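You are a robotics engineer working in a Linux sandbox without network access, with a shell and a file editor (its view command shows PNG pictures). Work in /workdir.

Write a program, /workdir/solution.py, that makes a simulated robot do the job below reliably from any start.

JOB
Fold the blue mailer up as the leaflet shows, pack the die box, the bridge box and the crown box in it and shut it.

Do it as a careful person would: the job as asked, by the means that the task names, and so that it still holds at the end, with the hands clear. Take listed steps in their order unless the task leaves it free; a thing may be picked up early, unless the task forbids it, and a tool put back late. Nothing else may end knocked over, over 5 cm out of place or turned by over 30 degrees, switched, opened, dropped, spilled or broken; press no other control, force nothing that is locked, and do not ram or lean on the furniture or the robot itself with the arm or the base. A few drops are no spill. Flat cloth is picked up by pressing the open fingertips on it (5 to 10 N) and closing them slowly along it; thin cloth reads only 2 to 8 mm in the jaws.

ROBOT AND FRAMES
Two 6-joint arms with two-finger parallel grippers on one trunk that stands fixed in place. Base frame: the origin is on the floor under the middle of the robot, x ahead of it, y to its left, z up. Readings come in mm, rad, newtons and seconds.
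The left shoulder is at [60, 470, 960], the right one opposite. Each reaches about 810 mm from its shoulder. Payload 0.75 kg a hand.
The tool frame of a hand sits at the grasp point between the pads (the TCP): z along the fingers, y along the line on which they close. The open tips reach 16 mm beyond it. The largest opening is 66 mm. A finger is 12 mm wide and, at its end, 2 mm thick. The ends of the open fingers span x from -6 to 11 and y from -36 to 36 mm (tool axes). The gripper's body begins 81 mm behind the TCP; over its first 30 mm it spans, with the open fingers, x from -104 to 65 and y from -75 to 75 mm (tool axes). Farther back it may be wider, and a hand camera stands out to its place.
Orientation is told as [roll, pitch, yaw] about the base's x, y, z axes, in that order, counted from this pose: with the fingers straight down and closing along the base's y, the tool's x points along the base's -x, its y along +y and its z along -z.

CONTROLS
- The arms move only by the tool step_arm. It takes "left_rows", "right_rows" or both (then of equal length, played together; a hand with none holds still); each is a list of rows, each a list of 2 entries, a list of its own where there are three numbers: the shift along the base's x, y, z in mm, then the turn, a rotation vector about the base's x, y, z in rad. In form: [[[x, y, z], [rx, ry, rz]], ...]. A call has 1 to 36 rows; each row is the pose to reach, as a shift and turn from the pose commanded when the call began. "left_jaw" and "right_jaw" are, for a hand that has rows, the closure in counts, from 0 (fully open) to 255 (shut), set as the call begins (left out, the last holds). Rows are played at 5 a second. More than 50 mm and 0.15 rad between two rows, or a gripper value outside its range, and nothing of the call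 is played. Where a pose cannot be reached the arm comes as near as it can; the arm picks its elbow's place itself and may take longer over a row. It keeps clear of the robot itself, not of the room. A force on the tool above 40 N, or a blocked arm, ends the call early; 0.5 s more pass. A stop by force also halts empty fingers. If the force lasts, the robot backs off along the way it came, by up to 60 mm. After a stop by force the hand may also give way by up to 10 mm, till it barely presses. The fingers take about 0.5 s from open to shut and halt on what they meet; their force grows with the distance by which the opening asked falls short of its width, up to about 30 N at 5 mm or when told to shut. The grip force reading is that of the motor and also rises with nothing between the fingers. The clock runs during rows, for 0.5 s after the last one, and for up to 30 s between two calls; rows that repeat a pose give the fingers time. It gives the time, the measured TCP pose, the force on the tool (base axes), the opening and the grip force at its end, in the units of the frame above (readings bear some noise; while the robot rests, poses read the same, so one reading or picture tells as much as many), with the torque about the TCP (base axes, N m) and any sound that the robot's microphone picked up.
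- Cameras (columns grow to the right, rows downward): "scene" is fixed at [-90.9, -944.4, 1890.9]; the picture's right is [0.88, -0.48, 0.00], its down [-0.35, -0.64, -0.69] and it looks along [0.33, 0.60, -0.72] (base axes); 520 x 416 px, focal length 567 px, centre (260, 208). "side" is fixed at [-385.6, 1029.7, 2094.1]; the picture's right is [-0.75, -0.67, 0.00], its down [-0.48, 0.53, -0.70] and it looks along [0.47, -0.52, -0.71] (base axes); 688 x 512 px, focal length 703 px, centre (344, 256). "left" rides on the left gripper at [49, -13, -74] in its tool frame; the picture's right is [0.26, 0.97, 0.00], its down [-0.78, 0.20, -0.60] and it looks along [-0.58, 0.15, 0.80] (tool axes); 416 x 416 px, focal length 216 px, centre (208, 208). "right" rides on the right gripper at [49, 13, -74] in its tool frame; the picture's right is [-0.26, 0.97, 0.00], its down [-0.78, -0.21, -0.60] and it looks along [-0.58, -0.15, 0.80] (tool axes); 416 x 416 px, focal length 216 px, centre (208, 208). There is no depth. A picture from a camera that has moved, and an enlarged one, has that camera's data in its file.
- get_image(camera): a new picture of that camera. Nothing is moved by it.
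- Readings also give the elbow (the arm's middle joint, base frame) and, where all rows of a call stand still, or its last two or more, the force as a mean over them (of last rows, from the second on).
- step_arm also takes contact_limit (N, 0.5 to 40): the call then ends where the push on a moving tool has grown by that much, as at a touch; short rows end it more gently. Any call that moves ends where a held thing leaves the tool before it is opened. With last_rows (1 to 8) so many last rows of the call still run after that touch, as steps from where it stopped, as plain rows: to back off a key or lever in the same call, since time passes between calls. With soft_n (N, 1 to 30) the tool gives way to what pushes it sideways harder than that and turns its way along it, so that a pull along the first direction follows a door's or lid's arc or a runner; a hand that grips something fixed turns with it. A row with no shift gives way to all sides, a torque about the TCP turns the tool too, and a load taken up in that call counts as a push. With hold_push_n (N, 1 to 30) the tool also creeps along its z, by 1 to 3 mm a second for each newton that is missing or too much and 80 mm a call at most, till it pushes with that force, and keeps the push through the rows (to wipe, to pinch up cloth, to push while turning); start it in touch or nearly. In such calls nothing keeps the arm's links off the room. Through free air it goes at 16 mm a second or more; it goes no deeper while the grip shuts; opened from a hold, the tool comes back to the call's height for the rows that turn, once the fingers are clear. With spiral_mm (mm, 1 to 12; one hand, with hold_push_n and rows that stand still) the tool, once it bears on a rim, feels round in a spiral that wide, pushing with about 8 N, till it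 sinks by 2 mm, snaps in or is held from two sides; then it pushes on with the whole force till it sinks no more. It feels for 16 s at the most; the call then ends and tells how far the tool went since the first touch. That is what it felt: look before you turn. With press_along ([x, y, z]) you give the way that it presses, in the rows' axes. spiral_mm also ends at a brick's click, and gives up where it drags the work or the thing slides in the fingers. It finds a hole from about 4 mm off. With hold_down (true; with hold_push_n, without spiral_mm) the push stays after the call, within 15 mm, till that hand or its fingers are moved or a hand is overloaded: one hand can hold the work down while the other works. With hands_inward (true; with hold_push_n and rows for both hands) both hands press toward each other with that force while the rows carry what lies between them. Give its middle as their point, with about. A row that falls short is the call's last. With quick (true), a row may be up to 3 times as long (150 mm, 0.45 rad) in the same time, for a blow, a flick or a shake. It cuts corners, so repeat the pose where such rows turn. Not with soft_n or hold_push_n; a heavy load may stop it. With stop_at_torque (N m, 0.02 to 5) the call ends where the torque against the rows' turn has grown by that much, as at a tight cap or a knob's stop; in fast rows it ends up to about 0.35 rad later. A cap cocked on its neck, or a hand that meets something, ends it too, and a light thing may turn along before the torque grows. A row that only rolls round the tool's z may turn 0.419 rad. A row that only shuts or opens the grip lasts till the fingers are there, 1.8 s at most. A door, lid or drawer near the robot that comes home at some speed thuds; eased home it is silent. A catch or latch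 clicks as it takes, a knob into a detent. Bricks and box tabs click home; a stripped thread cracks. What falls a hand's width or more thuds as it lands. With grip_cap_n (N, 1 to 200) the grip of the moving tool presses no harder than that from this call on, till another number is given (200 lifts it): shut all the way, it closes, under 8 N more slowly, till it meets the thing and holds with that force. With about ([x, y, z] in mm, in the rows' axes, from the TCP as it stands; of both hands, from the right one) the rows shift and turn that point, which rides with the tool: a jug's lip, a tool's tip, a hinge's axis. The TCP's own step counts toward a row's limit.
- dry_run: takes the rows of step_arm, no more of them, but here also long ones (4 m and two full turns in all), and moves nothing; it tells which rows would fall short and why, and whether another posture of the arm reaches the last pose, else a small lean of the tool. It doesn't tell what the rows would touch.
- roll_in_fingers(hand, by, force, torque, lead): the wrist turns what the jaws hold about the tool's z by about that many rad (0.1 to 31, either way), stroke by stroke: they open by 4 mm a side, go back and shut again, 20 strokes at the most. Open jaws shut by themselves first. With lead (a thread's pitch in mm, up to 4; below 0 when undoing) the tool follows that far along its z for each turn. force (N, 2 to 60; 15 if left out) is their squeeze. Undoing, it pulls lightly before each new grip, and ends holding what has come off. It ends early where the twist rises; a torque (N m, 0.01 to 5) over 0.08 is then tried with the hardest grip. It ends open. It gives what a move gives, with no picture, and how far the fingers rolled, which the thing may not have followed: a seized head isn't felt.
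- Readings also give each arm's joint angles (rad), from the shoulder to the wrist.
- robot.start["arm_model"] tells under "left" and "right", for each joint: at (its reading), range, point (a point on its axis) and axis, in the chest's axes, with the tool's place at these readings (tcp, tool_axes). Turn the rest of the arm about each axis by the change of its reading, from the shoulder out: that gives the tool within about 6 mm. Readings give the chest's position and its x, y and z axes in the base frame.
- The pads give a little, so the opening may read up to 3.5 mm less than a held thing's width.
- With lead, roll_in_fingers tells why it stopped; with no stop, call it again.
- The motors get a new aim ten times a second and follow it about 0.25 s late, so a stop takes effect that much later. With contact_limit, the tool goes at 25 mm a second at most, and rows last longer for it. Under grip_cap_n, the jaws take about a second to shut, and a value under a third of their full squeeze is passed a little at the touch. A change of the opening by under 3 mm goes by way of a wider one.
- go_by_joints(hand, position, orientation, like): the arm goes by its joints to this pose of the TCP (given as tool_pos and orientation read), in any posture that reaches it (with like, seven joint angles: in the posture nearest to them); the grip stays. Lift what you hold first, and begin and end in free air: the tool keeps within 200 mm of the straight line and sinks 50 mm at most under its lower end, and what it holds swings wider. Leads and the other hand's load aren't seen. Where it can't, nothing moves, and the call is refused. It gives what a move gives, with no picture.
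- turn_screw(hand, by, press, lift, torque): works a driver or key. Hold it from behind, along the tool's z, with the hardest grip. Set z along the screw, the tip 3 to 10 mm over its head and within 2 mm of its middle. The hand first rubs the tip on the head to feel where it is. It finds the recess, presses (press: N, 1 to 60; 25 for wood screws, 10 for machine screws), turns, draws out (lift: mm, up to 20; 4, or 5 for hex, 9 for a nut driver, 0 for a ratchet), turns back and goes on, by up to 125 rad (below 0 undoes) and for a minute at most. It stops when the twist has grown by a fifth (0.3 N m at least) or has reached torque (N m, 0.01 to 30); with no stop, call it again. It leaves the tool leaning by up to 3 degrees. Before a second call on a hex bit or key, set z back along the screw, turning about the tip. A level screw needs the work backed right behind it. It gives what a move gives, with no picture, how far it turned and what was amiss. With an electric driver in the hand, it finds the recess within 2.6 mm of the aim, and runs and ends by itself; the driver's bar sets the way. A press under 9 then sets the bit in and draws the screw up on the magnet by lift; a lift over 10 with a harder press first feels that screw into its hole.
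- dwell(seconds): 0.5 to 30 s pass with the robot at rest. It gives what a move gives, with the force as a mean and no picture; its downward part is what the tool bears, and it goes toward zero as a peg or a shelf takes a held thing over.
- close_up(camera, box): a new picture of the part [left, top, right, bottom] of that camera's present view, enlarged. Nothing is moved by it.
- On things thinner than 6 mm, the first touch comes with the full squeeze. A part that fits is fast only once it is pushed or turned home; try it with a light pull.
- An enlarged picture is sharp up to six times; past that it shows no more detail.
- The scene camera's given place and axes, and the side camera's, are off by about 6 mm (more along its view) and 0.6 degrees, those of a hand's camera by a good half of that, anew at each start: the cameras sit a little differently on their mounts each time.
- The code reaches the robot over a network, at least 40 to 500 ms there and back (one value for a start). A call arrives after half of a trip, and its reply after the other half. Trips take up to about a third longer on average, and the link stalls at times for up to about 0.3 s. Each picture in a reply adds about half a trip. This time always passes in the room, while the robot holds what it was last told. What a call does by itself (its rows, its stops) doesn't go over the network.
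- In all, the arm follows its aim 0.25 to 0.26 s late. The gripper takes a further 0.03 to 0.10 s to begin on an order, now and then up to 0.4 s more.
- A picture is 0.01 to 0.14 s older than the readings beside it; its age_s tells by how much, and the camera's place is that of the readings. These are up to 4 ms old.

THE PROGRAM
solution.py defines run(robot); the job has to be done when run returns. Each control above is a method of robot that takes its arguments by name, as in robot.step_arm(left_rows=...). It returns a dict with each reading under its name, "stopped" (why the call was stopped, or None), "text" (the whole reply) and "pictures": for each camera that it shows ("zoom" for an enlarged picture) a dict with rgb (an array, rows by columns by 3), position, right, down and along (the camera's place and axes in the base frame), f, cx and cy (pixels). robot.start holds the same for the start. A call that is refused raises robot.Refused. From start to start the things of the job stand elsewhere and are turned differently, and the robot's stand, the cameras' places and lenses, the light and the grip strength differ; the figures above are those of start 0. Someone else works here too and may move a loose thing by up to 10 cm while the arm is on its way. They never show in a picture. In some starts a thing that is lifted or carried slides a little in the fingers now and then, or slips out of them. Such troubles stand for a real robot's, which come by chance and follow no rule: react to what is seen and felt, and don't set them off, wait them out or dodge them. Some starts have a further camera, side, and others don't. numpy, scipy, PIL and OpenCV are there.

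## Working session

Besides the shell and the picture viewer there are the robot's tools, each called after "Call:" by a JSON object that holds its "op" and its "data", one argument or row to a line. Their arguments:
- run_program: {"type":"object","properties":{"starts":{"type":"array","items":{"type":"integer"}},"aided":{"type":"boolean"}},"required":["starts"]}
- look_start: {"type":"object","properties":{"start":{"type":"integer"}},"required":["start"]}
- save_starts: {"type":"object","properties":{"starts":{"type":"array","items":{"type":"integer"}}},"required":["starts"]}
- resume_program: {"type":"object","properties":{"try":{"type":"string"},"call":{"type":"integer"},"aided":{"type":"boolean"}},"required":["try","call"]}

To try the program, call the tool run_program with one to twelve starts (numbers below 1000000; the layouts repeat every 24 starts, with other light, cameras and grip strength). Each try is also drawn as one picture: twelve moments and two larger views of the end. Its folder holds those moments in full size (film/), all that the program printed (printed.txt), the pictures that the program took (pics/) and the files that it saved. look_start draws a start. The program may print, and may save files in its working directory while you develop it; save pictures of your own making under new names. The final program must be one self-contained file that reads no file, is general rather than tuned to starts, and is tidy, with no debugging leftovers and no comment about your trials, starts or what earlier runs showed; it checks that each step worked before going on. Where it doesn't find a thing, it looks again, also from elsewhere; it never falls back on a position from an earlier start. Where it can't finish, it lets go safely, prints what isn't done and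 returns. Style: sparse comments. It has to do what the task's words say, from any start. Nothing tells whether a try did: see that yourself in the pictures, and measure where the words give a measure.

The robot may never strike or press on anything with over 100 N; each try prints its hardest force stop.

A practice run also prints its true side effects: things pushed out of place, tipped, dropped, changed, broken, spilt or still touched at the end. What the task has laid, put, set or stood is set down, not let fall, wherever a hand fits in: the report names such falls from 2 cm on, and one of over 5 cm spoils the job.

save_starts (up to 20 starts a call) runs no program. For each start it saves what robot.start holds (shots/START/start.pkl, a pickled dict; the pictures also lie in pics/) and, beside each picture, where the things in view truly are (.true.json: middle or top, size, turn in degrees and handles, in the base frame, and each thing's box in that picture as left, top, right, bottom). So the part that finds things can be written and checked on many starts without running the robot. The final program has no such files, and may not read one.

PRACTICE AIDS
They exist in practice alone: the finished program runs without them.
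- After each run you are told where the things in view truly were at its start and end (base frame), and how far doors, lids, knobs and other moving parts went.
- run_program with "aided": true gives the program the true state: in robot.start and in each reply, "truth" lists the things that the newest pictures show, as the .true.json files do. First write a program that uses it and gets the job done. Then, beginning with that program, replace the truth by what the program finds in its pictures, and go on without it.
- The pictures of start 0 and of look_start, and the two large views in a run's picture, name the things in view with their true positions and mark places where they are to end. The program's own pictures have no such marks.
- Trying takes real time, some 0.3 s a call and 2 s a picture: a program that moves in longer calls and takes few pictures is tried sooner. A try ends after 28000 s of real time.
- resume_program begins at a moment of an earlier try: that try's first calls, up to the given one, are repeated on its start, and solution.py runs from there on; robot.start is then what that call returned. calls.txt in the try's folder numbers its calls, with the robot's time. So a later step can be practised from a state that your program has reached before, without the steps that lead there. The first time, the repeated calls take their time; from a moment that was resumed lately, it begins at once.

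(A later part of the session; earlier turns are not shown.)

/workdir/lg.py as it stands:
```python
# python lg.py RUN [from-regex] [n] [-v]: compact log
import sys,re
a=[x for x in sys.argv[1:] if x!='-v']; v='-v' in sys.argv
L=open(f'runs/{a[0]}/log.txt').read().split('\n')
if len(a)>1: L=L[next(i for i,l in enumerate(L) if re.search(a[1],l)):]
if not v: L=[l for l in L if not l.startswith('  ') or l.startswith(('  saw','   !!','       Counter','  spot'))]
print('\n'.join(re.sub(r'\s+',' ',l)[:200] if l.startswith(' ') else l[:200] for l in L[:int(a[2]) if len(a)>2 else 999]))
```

```bash
cd /workdir && for s in 21 19; do echo "=== $s"; python lg.py 109_start$s 'prop the front' 26 -v; done; for s in 6 8 14 15; do echo "=== $s"; python lg.py 109_start$s 'prop the front' 16 -v | grep -v Counter; done
```

```text
=== 21
prop the front wall on its right ear
 left z[0.03, -0.0, -1.0]>[0.03, 0.0, -1.0] x[-0. 1. -0.] other at[ 40. -200. 5.] z[0.16, 0.69, -0.71] x[-0.2 -0.7 -0.7] gap 43
 saw z16 #330 t599 [414.7 153.2] 8.3 e[-0.3 1.2 -2.5] 0.3 0.86 fr=79(76) rfe=-66
move the blank between the hands
 saw z17 #342 t616 [361.1 121.9] 5.5 e[ 0.1 0.9 -2.5] 0.5 0.87
fold the back wall
 Counter({'the platform': 4, 'q5-': 2, 'q2-': 2, 'body front': 1, 'q1+': 1})
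 Counter({'q4-': 6, 'q5-': 2, 'q2-': 2})
 raised #350 at[35.1 87.8 49.4] e[-0.3 -2.5 1.5] F[ 5. -7. -3.] w2.1 [291.0, 132.0, 746.0] 13.6 67.8 87.1
 right z[-0.1, 0.88, -0.46]>[-0.02, 0.88, -0.47] x[-0.2 -0.5 -0.9] other at[35.5 90.4 47.9] z[0.53, -0.12, -0.84] x[ 0.8 -0.1 0.5] gap 105
could not fold the back wall: the pinch missed the back
 saw z18 #363 t652 [359.7 127.7] 2.1 e[71.7 -6.3 -6.5] 4.1 0.06 ba=153(5) lbe=80(87) rbe=32(1)
 saw z19 #363 t652 [226.4 -25.6] 1.0 e[ -61.6 -159.6 -6.5] 3.0 0.06 ba=55(5) lbe=80(87) rbe=4(1) rw=65(-2)
 saw z20 #367 t661 [362.9 130.8] 5.3 e[74.9 -3.2 -6.5] 7.3 0.05 ba=0(5) lbe=80(87) rbe=15(1) rw=65(-2)
 saw z21 #367 t661 [267.6 86. ] 3.6 e[-20.4 -48. -6.5] 5.6 0.06 ba=12(5) lbe=80(87) rbe=72(1) rw=62(-2)
 resync right [1.4 0.1 1.6 0.1]
 saw z22 #372 t672 [360.3 123.3] 2.5 e[ 72.3 -10.7 -6.5] 4.5 0.04 ba=152(5) lbe=80(87) rbe=32(1) rw=12?
 saw z23 #372 t672 [285.5 33.1] 20.4 e[ -2.5 -100.9 -6.5] 22.4 0.05 ba=14(5) lbe=80(87) rbe=78(1) rw=76?
Traceback (most recent call last):
 File "solution.py", line 2421, in run
 b.work(); say('DONE', b.calls, round(time.process_time()), {k: n for k, n in b.tries.items() if n > 1})
 ~~~~~~^^
 File "solution.py", line 2252, in work
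 self.advance(*step)
 ~~~~~~~~~~~~^^^^^^^
 File "solution.py", line 2240, in advance
=== 19
prop the front wall on its right ear
 left z[0.03, -0.0, -1.0]>[0.03, 0.0, -1.0] x[ 0. -1. 0.] other at[ 40. -200. 8.2] z[0.14, 0.63, -0.77] x[-1. -0. -0.2] gap 35
 saw z14 #301 t544 [416.8 157.5] 9.3 e[ 3.8 2.5 -2.5] 0.3 0.76 fr=79(77) li=60(66) rfe=-61(-67)
move the blank between the hands
 saw z15 #314 t561 [359.3 120.2] 4.8 e[ 4.3 2.2 -2.5] 0.8 0.73 fr=79(75) li=60(66) rfe=-61(-67)
fold the back wall
 Counter({'the platform': 3, 'q1+': 2, 'q2-': 2, 'q5-': 1, "body ('front_ear', 1)": 1, 'body front': 1})
 Counter({'q4-': 4, 'q5+': 2, 'q2-': 2, 'q5-': 1, "finger ('front_ear', 1)": 1})
 Counter({'the platform': 3, 'q1+': 2, 'q2-': 2, 'q5-': 1, "body ('front_ear', 1)": 1, 'body front': 1})
 raised #321 at[41. 96.9 49.8] e[4.5 2.3 2.1] F[ 7. -5. -3.] w2.4 [295.0, 139.0, 744.0] 20.8 66.7 83.9
 right z[-0.1, 0.88, -0.46]>[-0.02, 0.88, -0.47] x[-0.2 -0.5 -0.9] other at[36.5 94.6 47.7] z[0.51, -0.22, -0.83] x[-0.8 0.2 -0.6] gap 104
could not fold the back wall: the pinch missed the back
 saw z16 #332 t593 [362.6 128. ] 4.3 e[ 70.6 -14. -3.5] 8.3 0.04 ba=153(16) lbe=72(82) li=60(66) rbe=17(1)
 saw z17 #332 t593 [294.6 143.8] -3.4 e[ 2.6 1.8 -3.5] 0.6 0.47 ba=18 lbe=72(82) lo=5(0) li=60(66) rbe=2
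fold the left outer wall
 resync right [1.4 0. 1.3 0.1]
hook 50
 saw z18 #346 t627 [300.4 122.4] -2.0 e[ 0.4 5.4 -5.5] 1.0 0.34 fr=81(68) ba=8(6) li=-5? lbe=72(78) lo=14(0) li=40(68) ro=4(0)
 saw z19 #346 t627 [300.2 117.6] -0.7 e[ 0.2 0.6 -5.5] 2.3 0.36 fr=79(68) lbe=74(78) lo=7(0) li=40(68)
 saw z20 #350 t635 [300.4 132.4] -1.9 e[ 0.4 15.4 -5.5] 1.1 0.13 fr=82(68) ba=12(6) lbe=72(78) lo=19(0) li=40(68) ro=5(0)
 saw z21 #350 t635 [302.9 118.2] -2.1 e[ 2.9 1.2 -5.5] 0.9 0.50 fr=77(68) ba=5 lbe=74(78) lo=7(0) li=40(68)
fold the left back ear
 left z[0.0, -0.26, -0.97]>[0.0, -0.26, -0.97] x[ 1. -0. 0.] other at[ -0. -60. 3.6] z[0.02, 0.42, -0.91] x[-0. -0.9 -0.4] gap 39
 saw z22 #364 t671 [304. 119.2] -2.7 e[ 4. 1.2 -4.5] 0.3 0.61 fr=76(68) lfe=86(82) lbe=92 lo=6(0) li=40(67) rfe=-61(-56) ro=0?
move the blank between the hands
 Counter({'the platform': 18, 'q5-': 6, 'q4-': 6})
=== 6
prop the front wall on its right ear
 left z[0.03, -0.0, -1.0]>[0.03, 0.0, -1.0] x[-0. 1. -0.] other at[ 40. -200. 4.7] z[0.13, 0.63, -0.77] x[-0.2 -0.8 -0.6] gap 35
 saw z22 #403 t693 [411.5 157.1] 7.2 e[ 3.5 2.1 -2.5] -0.8 0.83 fr=80(77) rfe=-67 rbe=4?
move the blank between the hands
 saw z23 #416 t710 [378.2 117.2] 5.3 e[ 2.2 3.2 -2.5] -0.7 0.82 fr=80(76)
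fold the back wall
 raised #423 at[37.1 90.2 50.4] e[ 1.6 -0.2 2.5] F[ 3. -2. 5.] w1.7 [375.0, 117.0, 743.0] 76.9 77.0 81.8
 right z[-0.1, 0.88, -0.46]>[-0.02, 0.88, -0.47] x[-0.2 -0.5 -0.9] other at[35.5 90.4 47.9] z[0.67, -0.14, -0.73] x[ 0.7 -0.1 0.7] gap 105
 taken #431 at[ 61.3 -75. 30.5] e[-2.5 -1. -4.3] F[-12. -8. 5.] w2.1 [376.0, 116.0, 743.0] 77.0 None 80.8
 saw z24 #439 t747 [376.2 118.3] 5.7 e[ 2.2 2.3 -1.5] -1.3 0.72 ba=68 rbe=3(-2)
fold the left outer wall
 left z[0.0, -0.58, -0.82]>[0.0, -0.04, -1.0] x[-1. -0. 0.] other at[ 71.2 -75.7 31.9] z[-0.17, 0.88, -0.44] x[-0.3 -0.5 -0.8] gap 41
hook 50
 saw z25 #451 t773 [374.3 117.9] 6.4 e[ 2.3 0.9 -0.5] -1.6 0.69 lo=44? rfe=-62? rbe=3(-1)
=== 8
prop the front wall on its right ear
 left z[0.03, -0.0, -1.0]>[0.03, 0.0, -1.0] x[-0. 1. -0.] other at[ 40. -200. 4.7] z[0.1, 0.63, -0.77] x[-0.1 -0.8 -0.6] gap 35
 saw z14 #265 t437 [420.6 164.5] 6.0 e[ 4.6 5.5 -2.5] 1.0 0.84 fr=80(77) rfe=-68
move the blank between the hands
 saw z15 #278 t452 [361.6 120.1] 4.8 e[ 4.6 4.1 -2.5] 0.8 0.84
fold the back wall
 raised #284 at[40.9 89.3 51.7] e[ 0.3 -1.1 1.8] F[ 3. -3. 3.] w1.9 [353.0, 116.0, 745.0] 69.9 74.9 82.6
 right z[-0.15, 0.88, -0.45]>[-0.02, 0.88, -0.47] x[-0.3 -0.5 -0.8] other at[40.6 90.4 49.9] z[0.59, -0.14, -0.79] x[-0.8 0.1 -0.6] gap 104
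 taken #290 at[ 68.2 -73.2 32.5] e[ 0.7 0.8 -1.3] F[-13. -9. 5.] w2.1 [357.0, 114.0, 743.0] 70.3 None 79.1
 saw z16 #298 t479 [361.9 118.3] 5.2 e[ 4.9 4.3 -0.5] 1.2 0.73 ba=68 lbe=84(79)
fold the left outer wall
 left z[0.0, -0.58, -0.82]>[0.0, -0.05, -1.0] x[-1. -0. 0.] other at[ 69.2 -72.6 31.9] z[-0.17, 0.88, -0.44] x[-0.3 -0.5 -0.8] gap 39
=== 14
prop the front wall on its right ear
 left z[0.03, -0.0, -1.0]>[0.03, 0.0, -1.0] x[-0. 1. -0.] other at[ 40. -200. 4.7] z[0.14, 0.63, -0.77] x[-0.2 -0.7 -0.6] gap 35
 saw z13 #243 t385 [422.9 154.4] 7.1 e[-1.1 -3.6 -2.5] -0.9 0.82 fr=80(77) rfe=-68 rbe=5?
move the blank between the hands
 saw z14 #255 t399 [383.5 115.3] 5.1 e[-1.5 -2.7 -2.5] -0.9 0.82
fold the back wall
 raised #261 at[38.1 89.5 51.7] e[ 2.7 -0.9 3.8] F[1. 1. 8.] w1.9 [384.0, 122.0, 743.0] 76.1 79.2 81.8
 right z[-0.1, 0.88, -0.46]>[-0.02, 0.88, -0.47] x[-0.2 -0.5 -0.9] other at[35.5 90.4 47.9] z[0.67, -0.14, -0.73] x[ 0.7 -0.1 0.7] gap 105
 taken #266 at[ 62.4 -74.6 33.3] e[-1.4 -0.6 -1.4] F[-11. -7. 4.] w2.3 [385.0, 122.0, 743.0] 76.3 None 81.4
 saw z15 #274 t428 [380.3 116.9] 5.0 e[-1.7 -4.1 -0.5] -1.0 0.75 ba=68 rbe=5(-2)
fold the left outer wall
 left z[0.0, -0.57, -0.82]>[0.0, -0.03, -1.0] x[-1. 0. 0.] other at[ 73. -75.8 31.9] z[-0.18, 0.88, -0.44] x[-0.3 -0.5 -0.8] gap 40
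hook 50
 saw z16 #286 t451 [379.2 115.8] 5.4 e[-1.8 -4.2 -0.5] -0.6 0.72 lo=42? li=41(39) rbe=4(-2)
=== 15
prop the front wall on its right ear
 left z[0.03, -0.0, -1.0]>[0.03, 0.0, -1.0] x[ 0. -1. 0.] other at[ 40. -200. 8.2] z[0.14, 0.63, -0.77] x[-1. -0. -0.2] gap 35
 saw z10 #198 t335 [416.3 148.6] 8.2 e[ 0.3 2.6 -3.5] 0.2 0.76 fr=78(75) rfe=-63(-67)
move the blank between the hands
 saw z11 #210 t349 [362.5 123.4] 5.1 e[ 1.5 1.4 -2.5] 1.1 0.72
fold the back wall
 raised #217 at[41.1 92.3 49.5] e[ 0.5 1.9 -0.4] F[ 4. -3. 0.] w1.9 [358.0, 125.0, 744.0] 70.7 75.1 82.5
 right z[-0.15, 0.88, -0.45]>[-0.02, 0.88, -0.47] x[-0.3 -0.5 -0.8] other at[40.6 90.4 49.9] z[0.59, -0.14, -0.79] x[-0.8 0.1 -0.6] gap 104
 taken #222 at[ 65.6 -73.3 33.1] e[-1.9 0.7 -0.7] F[-11. -7. 5.] w2.4 [360.0, 124.0, 743.0] 71.5 None 80.5
 resync left [0.2 1.4 0.2 1.2]
 saw z12 #231 t378 [358.6 123.9] 5.5 e[ 1.6 0.9 -1.5] 0.5 0.65 ba=68(70) lbe=84(80) rbe=2(-2)
fold the left outer wall
```

```bash
cd /workdir && for s in 3 7; do echo "=== $s"; python lg.py 109_start$s 'raise the left back' 75 -v | grep -v "Counter\|rock\|other at" | cut -c1-150; done
```

```text
=== 3
raise the left back ear
 slid 0.9
 slid 2.0
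 slid 10.9
 shut #133 at[ 85.6 102.7 0.5] e[ 1.6 -1.6 0.3] F[-6. 2. 24.] w64.8 [401.0, 321.0, 742.0] 0.4
 flip #135 at[84. 92.7 22.4] e[-0. 1.3 -6.2] F[-2. 11. 17.] w48.9 [408.0, 313.0, 742.0] 50.7
 !! 136 stopped in row 3 (left hand): the held thing left the tool; the commanded p [array([ 0., -1., 1.]), array([-0., 0., 1.])] []
could not raise the left back ear: a move was cut short: stopped in row 3 (left hand): the held thing left the tool; the commanded pose is now the mea
 saw z5 #143 t174 [413.1 308.9] 25.7 e[ 3.1 -1.1 -0.5] -1.3 0.83 lbe=23
fold the left back ear
 resync left [1.1 0.8 1.9 0.2]
 saw z6 #157 t203 [414.9 310.2] 25.4 e[ 3.9 -0.8 -0.5] -0.6 0.80 lbe=86
bring the blank into place
 saw z7 #170 t222 [404.9 152.5] 7.8 e[ 0.9 -1.5 -0.5] -1.2 0.86
raise the left inner wall
 slid -0.1
 slid -0.2
 slid 0.1
 !! 176 stopped in row 2 (left hand): the force on the tool passed its limit at 40 [array([ 5., -1., 3.]), array([-5., -9., -1.])] []
could not raise the left inner wall: a move was cut short: stopped in row 2 (left hand): the force on the tool passed its limit at 40 N (the readings 
 saw z8 #182 t238 [404.7 153. ] 7.8 e[ 0.7 -1. -0.5] -1.2 0.86
raise the left inner wall
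 resync left [0.5 1.3 0.9 1.5]
 slid 0.4
 slid 0.3
 slid 0.4
 !! 189 stopped in row 2 (left hand): the force on the tool passed its limit at 40 [array([ 4., -1., 3.]), array([ 0., -1., -0.])] []
could not raise the left inner wall: a move was cut short: stopped in row 2 (left hand): the force on the tool passed its limit at 40 N (the readings 
 saw z9 #195 t254 [404.8 152.9] 7.8 e[ 0.8 -1.1 -0.5] -1.2 0.86
raise the left inner wall
 resync left [0.8 1.4 1.2 1.2]
 slid -0.9
 slid -0.4
 slid 4.1
 slid 14.8
 shut #205 at[ 1.8 189.4 1.9] e[ 1.8 -0.8 1.7] F[-3. 1. 24.] w64.6 [407.0, 147.0, 742.0] 0.2
 flip #207 at[ 0.5 177.1 26.9] e[ 0.5 -0.1 -1.6] F[-1. 9. 23.] w59.6 [413.0, 146.0, 742.0] 50.8
 saw z10 #213 t284 [412.3 145.9] 10.1 e[ 0.3 -1.1 -0.5] -0.9 0.88 li=21
raise the left inner wall
 shut #218 at[ 0.6 187.9 0.8] e[ 0.6 -2.3 0.6] F[-7. 3. 30.] w57.1 [412.0, 147.0, 742.0] 19.8
 flip #220 at[ -0.1 174.5 25.2] e[-0.1 -0.4 -0.4] F[-3. 11. 25.] w54.4 [417.0, 146.0, 742.0] 70.9
 saw z11 #226 t306 [415.6 148.4] 11.3 e[ 0.6 -0.6 -0.5] -0.7 0.87 li=36(33)
raise the front wall
 slid 1.3
 slid 1.8
 slid 2.1
 !! 236 stopped in row 2 (left hand): the force on the tool passed its limit at 40 [array([-2., 3., 3.]), array([ 2., 2., -0.])] []
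could not raise the front wall: a move was cut short: stopped in row 2 (left hand): the force on the tool passed its limit at 40 N (the readings are f
 saw z12 #242 t323 [415.8 148.7] 11.3 e[ 0.8 -0.3 -0.5] -0.7 0.84
raise the front wall
 slid 1.3
 slid 2.2
 slid 10.9
 shut #254 at[-85.5 22.7 2.8] e[ 3. -2.3 2.3] F[ 4. -4. 24.] w65.0 [421.0, 150.0, 742.0] 0.1
 flip #256 at[-63.7 34.4 14.3] e[ 12. 9.4 -14.4] F[-5. 4. 2.] w6.1 [419.0, 155.0, 742.0] 0.1
 saw z13 #263 t353 [420.6 154.3] 9.9 e[ 0.6 -0.7 -0.5] -1.1 0.86
raise the front wall
 slid 0.7
 slid 1.7
 slid 1.6
 slid 2.3
 shut #276 at[-86.3 24.5 3.3] e[ 2.1 -0.5 2.8] F[-3. 3. 18.] w56.5 [425.0, 157.0, 742.0] 0.1
 flip #278 at[-60.1 34.8 12. ] e[ 12.9 9.8 -13.4] F[-11. 8. 4.] w0.0 [422.0, 161.0, 742.0] 0.0
 saw z14 #285 t382 [420.9 160.3] 8.2 e[ 0.9 -0.7 -0.5] -0.8 0.87
raise the front wall
=== 7
raise the left back ear
 slid 11.8
 shut #68 at[ 82.3 101.4 -1.4] e[-1.7 -2.8 -1.6] F[ 1. -1. 22.] w62.6 [400.0, 237.0, 742.0] 0.2
 flip #70 at[66.6 75.6 2.1] e[-17.4 -15.1 -25.6] F[-11. 5. 5.] w0.0 [397.0, 224.0, 741.0] 4.0
 saw z2 #77 t134 [393.3 211.8] -8.7 e[-5.7 -1.2 -0.5] 0.3 0.90
raise the left back ear
 slid 6.2
 slid 18.0
 shut #85 at[ 83.6 104.2 -1.1] e[-0.4 -0. -1.3] F[ 3. -1. 23.] w64.6 [396.0, 204.0, 742.0] 4.5
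 flip #87 at[80.2 90.3 19.6] e[-3.8 -1.1 -8.9] F[-1. 7. 15.] w48.4 [396.0, 189.0, 742.0] 54.0
 saw z3 #94 t168 [391.3 179. ] -6.7 e[-5.7 -2. -0.5] 0.3 0.92 lbe=27
fold the left back ear
 saw z4 #108 t203 [391.1 179.5] -6.8 e[-5.9 -1.5 0.5] 0.2 0.85 lbe=85
bring the blank into place
 saw z5 #120 t223 [406. 152.7] 7.4 e[-6. -1.3 -0.5] 0.4 0.83
raise the left inner wall
 slid 5.4
 slid 14.2
 shut #127 at[ -0.1 190.1 -1.2] e[-0.1 -0.1 -1.4] F[ 1. -0. 21.] w61.4 [415.0, 145.0, 742.0] 0.6
 flip #129 at[ -2. 174.7 23.6] e[-2. -1.5 -3.7] F[-5. 11. 21.] w59.8 [423.0, 143.0, 742.0] 50.3
 saw z6 #135 t260 [416.1 143.3] 10.7 e[-5.9 -1.7 -0.5] 0.7 0.84 li=21
raise the left inner wall
 shut #142 at[ 0.1 188.4 -0.4] e[ 0.1 -1.8 -0.7] F[ 2. 0. 18.] w56.8 [422.0, 146.0, 742.0] 22.8
 flip #144 at[-10.9 167.9 9. ] e[-10.9 -6.9 -16.5] F[-5. 7. 4.] w2.2 [414.0, 155.0, 742.0] 121.1
 resync left [0.4 0.2 1.4 0.1]
 saw z7 #152 t295 [409.9 148.6] 11.7 e[-6.1 -1.4 -0.5] 0.7 0.82 li=58(68)
raise the front wall
 slid 15.5
 shut #162 at[-89.8 27. -1.8] e[-1.3 2. -2.3] F[ 4. -4. 14.] w62.4 [425.0, 152.0, 742.0] 0.1
 flip #164 at[-65.2 40.8 8.1] e[ 9.7 15.8 -19.6] F[-10. 8. 4.] w0.8 [419.0, 155.0, 742.0] 0.1
 saw z8 #171 t329 [415. 153.1] 10.1 e[-6. -1.9 -0.5] 0.1 0.80 li=62(67)
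raise the front wall
 slid 13.3
 shut #179 at[-87.1 25.7 -1.5] e[ 1.4 0.7 -1.7] F[-2. 4. 28.] w65.4 [429.0, 156.0, 742.0] 0.1
 flip #181 at[-66.4 40.1 8.9] e[ 9.4 15.1 -20. ] F[-10. 9. 4.] w0.3 [420.0, 159.0, 742.0] 0.6
 saw z9 #188 t361 [414.3 157.5] 9.1 e[-5.7 -1.5 -0.5] 0.1 0.81 li=62(67)
raise the front wall
 slid 16.1
 shut #197 at[-88. 27. -2.2] e[ 0.4 2. -2.4] F[-3. 5. 21.] w63.7 [431.0, 161.0, 742.0] 0.3
 flip #199 at[-66.3 40.9 7.9] e[ 8.9 15.9 -20.3] F[-9. 8. 4.] w0.0 [424.0, 165.0, 742.0] 0.1
 saw z10 #206 t394 [417.9 163.9] 7.6 e[-6.1 -1.1 -0.5] 0.6 0.81 li=62(67)
raise the front wall
 slid 1.1
 slid 7.7
 slid 21.2
 shut #217 at[-89.1 25.3 -1.7] e[-0.6 0.3 -1.9] F[-2. 3. 22.] w63.2 [439.0, 167.0, 742.0] 0.1
 !! 218 stopped in row 8 (left hand): the held thing left the tool; the commanded p [array([ 7., -5., -2.]), array([ 1., 0., -0.])] []
could not raise the front wall: a move was cut short: stopped in row 8 (left hand): the held thing left the tool; the commanded pose is now the measur
 saw z11 #225 t421 [435.1 164.3] 6.8 e[-5.9 -1.7 -0.5] 0.8 0.86 li=61(67)
bring the blank into place
 saw z12 #239 t444 [405.4 147.3] 8.3 e[-5.6 -1.7 -0.5] 0.3 0.80 li=61(66)
raise the front wall
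 slid 15.4
 shut #248 at[-89. 25.8 -1.4] e[-0.6 0.8 -1.6] F[-3. 2. 17.] w62.2 [421.0, 151.0, 742.0] 0.2
 flip #250 at[-67.1 34.8 16.1] e[ 7.8 9.8 -11.5] F[-10. 8. 4.] w0.1 [416.0, 153.0, 742.0] 0.1
 saw z13 #257 t478 [409.9 151. ] 7.3 e[-6.1 -2. -0.5] 0.3 0.80 lt=4(1) li=61(66)
raise the front wall
 slid 15.9
 shut #266 at[-90.2 23.9 -1.4] e[-1.7 -1.1 -1.6] F[ 1. -2. 17.] w62.8 [425.0, 154.0, 742.0] 0.1
 flip #268 at[-67.3 34.3 17.7] e[ 7.7 9.3 -10.1] F[-9. 8. 4.] w0.0 [420.0, 156.0, 742.0] 0.1
 resync left [0.3 0.1 1.1 0.4]
 saw z14 #276 t511 [414.4 154.5] 6.3 e[-5.6 -1.5 -0.5] 0.3 0.81 li=61(66)
Traceback (most recent call last):
 File "solution.py", line 2421, in run
```

```bash
cd /workdir && grep -ln "def break_front" *.py src/*.py runs/*/solution.py 2>/dev/null | tail -3; f=$(grep -ln "def break_front" *.py src/*.py runs/*/solution.py 2>/dev/null | tail -1); echo $f; grep -n -A32 "def break_front" $f; ls runs | tail -20; ls runs/109_start7 | head -80 | tr '\n' ' '
```

```text
runs/061_start22/solution.py
runs/062_start22/solution.py
runs/063_start22/solution.py
runs/063_start22/solution.py
1207:    def break_front(self, arm):
1208-        """Tips the blank up over its front wall, which the other hand keeps on the table."""
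1209-        def states(ear, most):
1210-            return [self.mailer.folded({HANDLE: ear}).tipped('front', most * t / 4) for t in range(5)]
1211-
1212-        steps = self.by_handle(arm, states, (64, 56), (-120, -110, -130, -100), [(-100, -55), (-105, -70), (-95, -35)])
1213-        self.carry(arm, steps)
1214-        self.let_go(self.other(arm), 55)
1215-        self.carry(arm, steps[::-1])
1216-        self.unpinch(arm)
1217-
1218-    def break_right(self, arm):
1219-        """Tips the blank up over its right side; the table turns the back ear and the wing up with it."""
1220-        def states(ear, most):
1221-            return [self.mailer.folded({HANDLE: ear, 'back': -min(3, tip / 5), ('back_ear', -1): tip + 2, ('wing', -1): 0.85 * tip})
1222-                    .tipped(('outer', -1), tip) for tip in most * np.arange(5) / 4]
1223-
1224-        steps = self.by_handle(arm, states, (64, 57, 50), (-90, -75, -105, -60), [(25, -112), (25, -120), (15, -125), (25, -132)])
1225-        self.carry(arm, steps + steps[::-1])
1226-        self.unpinch(arm)
1227-
1228-    def push_ear(self, arm, ear):
1229-        """Pushes a standing back ear round against its wall with the shut fingers."""
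1230-        m, s = self.mailer, ear[1]
1231-        angles = np.r_[m[ear] - 16, np.linspace(m[ear], 178, 8)]
1232-        rim = EDGES[EDGES[:, 0] == INDEX[ear], 1:3]
1233-
1234-        def plan(R):
1235-            poses = []
1236-            for angle in angles:
1237-                axes, origin = (part[INDEX[ear]] for part in m.folded({ear: angle}).frames())
1238-                p = origin + axes @ [97, 122 * s, -CARD / 2 - 3]
1239-                while finger_gap(origin + rim @ axes[:, :2].T, p, R, 0) < 1.5:
105_start15
105_start19
105_start21
105_start3
105_start6
105_start9
106_start0
107_start22
108_start12
108_start8
109_start0
109_start1
109_start14
109_start15
109_start19
109_start21
109_start3
109_start6
109_start7
109_start8
calls.txt film film.png log.txt pics printed.txt solution.py state_108.pkl state_120.pkl state_135.pkl state_152.pkl state_171.pkl state_188.pkl state_206.pkl state_225.pkl state_239.pkl state_257.pkl state_276.pkl state_32.pkl state_59.pkl state_77.pkl state_94.pkl v00.pkl v01.pkl v02.pkl v03.pkl v04.pkl v05.pkl v06.pkl v07.pkl v08.pkl v09.pkl v10.pkl v11.pkl v12.pkl v13.pkl v14.pkl z00_look.png z01_look.png z02_look.png z03_look.png z04_look.png z05_look.png z06_look.png z07_look.png z08_look.png z09_look.png z10_look.png z11_look.png z12_look.png z13_look.png z14_look.png 
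```

```bash
cd /workdir && for s in 6 8 14 15 1 21 19 0; do echo "=== $s"; python lg.py 109_start$s 'raise the left back' 200 -v 2>/dev/null| sed '/^fold the front wall/,$d' | grep -v "Counter\|rock\|other at\|resync" | awk '/^raise/{printf "\n%s:", $3" "$4} /slid/{printf " %s", $2} /^ shut/{printf " | %s", gensub(/.*(e\[.*w[0-9.]+).*/,"\\1",1)} /^ flip/{printf " -> %s %s", gensub(/.*(w[0-9.]+).*/,"\\1",1), $NF} /!!/{printf " STOP"}'; echo; done
```

```text
=== 6

left back: 0.7 0.8 0.6 15.9 | e[ 0.1 -3.1 0.2] F[ 0. -1. 22.] w63.1 -> w48.5 51.0 STOP
left inner: 2.2 8.0 17.4 | e[ 0.1 -1. 0.4] F[-2. 1. 22.] w58.4 -> w58.2 51.4
left inner: | e[-1. -2.2 0.5] F[-3. 1. 24.] w56.4 -> w53.2 73.0
front wall: 0.9 4.5 11.6 | e[3.4 1.5 0.7] F[-1. 5. 25.] w62.5 -> w0.2 0.2 STOP
front wall: 0.8 1.1 1.1 0.8 | e[-2.7 1.3 0.9] F[ 2. -3. 18.] w58.5 -> w0.0 0.0 STOP
front wall: -1.0 1.0 6.1 25.4 | e[-0.6 -2. 0.4] F[-0. -2. 21.] w63.2 STOP
front wall: -0.3 -0.0 1.8 26.9 | e[-0.1 2. 0.3] F[-1. 2. 21.] w61.2 -> w57.8 50.7
=== 8

left back: 0.9 9.1 17.0 | e[ 0.5 -0.9 0. ] F[-3. 3. 24.] w65.0 -> w49.1 50.0
left inner: 1.0 1.2 1.4 6.3 | e[-2.2 1.2 0.1] F[-1. 0. 17.] w53.1 -> w0.2 0.1
left inner: 0.5 0.3 1.1 STOP
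left inner: 0.7 0.6 1.2 11.2 | e[0.2 0.1 0.2] F[-1. 1. 22.] w63.8 -> w59.8 51.0
left inner: | e[-0.4 -1.3 -0.1] F[-3. 3. 26.] w56.6 -> w53.4 73.4
front wall: 0.6 0.7 7.5 17.9 | e[ 0.5 -0.7 -0. ] F[ 0. -1. 26.] w65.3 -> w0.0 0.2
front wall: 2.3 6.5 6.7 7.6 | e[-4.6 1.1 0.2] F[ 1. -1. 15.] w59.9 -> w0.0 0.0
front wall: -0.0 0.5 1.5 7.6 | e[-4.9 0.7 0.2] F[-1. 1. 13.] w59.0 -> w0.0 0.0
front wall: 0.4 0.5 7.6 12.2 | e[ 0.2 -0.7 -0.4] F[-0. -2. 23.] w65.2 -> w31.7 18.3
=== 14

left back: 0.5 1.8 5.1 12.4 | e[ 3.8 -3.1 0.3] F[ 6. -2. 25.] w64.9 -> w0.0 5.6
left back: 2.5 3.9 11.8 | e[ 0.7 -2.8 0.9] F[ 2. -1. 25.] w64.9 -> w48.1 54.8
left inner: 0.5 0.4 0.4 0.6 | e[-1.7 1.6 -0.1] F[-1. -1. 17.] w60.2 -> w59.5 50.5
left inner: | e[ 0.2 -2.5 0.4] F[-5. 3. 26.] w56.1 -> w52.8 73.7
front wall: 0.2 0.1 0.5 0.9 | e[-0. 1.6 1.6] F[ 3. -1. 18.] w59.1 -> w58.2 49.2
=== 15

left back: 3.3 8.7 14.1 | e[ 0.1 -3.2 0.3] F[-3. 0. 23.] w64.4 -> w49.0 50.5 STOP
left inner: 0.2 4.9 15.6 | e[ 0.9 -2.9 0.3] F[ 1. -2. 22.] w65.0 -> w59.8 50.6
left inner: | e[-0. -2. -0.3] F[-6. 4. 27.] w56.2 -> w52.8 75.0
front wall: 1.3 1.4 4.9 19.1 | e[-1. -2.8 1.2] F[-2. 1. 23.] w62.3 -> w62.1 50.5
=== 1

left back: 3.4 13.1 | e[ 0.6 -1.1 1.2] F[-3. 4. 23.] w64.6 -> w48.6 51.1
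left inner: 2.9 9.6 | e[ 0.3 -2.4 -0.1] F[-2. 1. 25.] w64.9 -> w59.8 50.6
left inner: | e[-0.9 -1.8 -0. ] F[-5. 3. 26.] w56.4 -> w53.1 73.9
front wall: -0.6 2.5 12.2 | e[ 2.3 -1.2 1.2] F[-2. 3. 24.] w62.5 -> w0.0 0.1
front wall: 0.2 4.9 15.4 | e[ 1.1 -2. 1.7] F[-1. 1. 25.] w65.1 -> w61.7 50.1
=== 21

left back: 10.2 | e[-0. -1.4 0.8] F[ 2. 0. 16.] w64.6 -> w0.1 0.1
left back: 9.0 18.6 | e[ 0.5 -1.2 0.7] F[ 4. -0. 14.] w64.5 -> w0.0 0.1
left back: 11.6 | e[-0.4 -0.5 0.8] F[ 4. -0. 18.] w64.2 -> w0.0 0.2
left back: 0.2 22.9 | e[ 0.1 -0.8 0.6] F[ 1. 1. 25.] w64.5 -> w0.1 2.2
left back: 2.5 3.8 11.7 | e[ 1.6 -3.5 0.2] F[-3. -1. 23.] w64.9 -> w47.9 52.6
left inner: 3.8 6.8 17.2 | e[ 0.3 -1.1 0.1] F[ 0. -1. 22.] w65.2 -> w59.7 50.6
left inner: | e[ 0.3 -2.7 0.4] F[-4. 3. 25.] w56.5 -> w52.2 74.8
front wall: 1.5 3.7 11.1 | e[ 0.8 -2.4 1.4] F[-1. 2. 26.] w61.0 -> w0.0 0.0 STOP
front wall: 2.3 7.9 7.6 10.0 | e[-3.1 -2. 1.5] F[-1. 1. 22.] w60.4 -> w60.6 51.3
=== 19

left back: 0.3 0.8 4.7 18.6 | e[ 0.2 -2.1 0.2] F[-2. 1. 24.] w64.9 -> w20.3 9.6
left back: 0.6 1.7 7.4 20.1 | e[ 1.4 -1.4 0.3] F[-1. 3. 25.] w65.1 -> w45.4 64.0
left inner: 4.3 10.7 | e[ 1.7 -1.6 0.6] F[ 0. 2. 25.] w65.2 -> w59.7 51.0
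left inner: | e[ 1. -2.6 0.4] F[-2. 1. 23.] w55.9 -> w2.6 121.7
front wall: 2.1 8.0 16.5 | e[ 0.8 -0.7 1.2] F[-2. 5. 25.] w64.8 -> w0.0 0.2 STOP
front wall: -0.6 1.8 10.5 | e[2.6 0.6 0.8] F[-0. -0. 23.] w64.9 -> w61.7 50.1
=== 0
```

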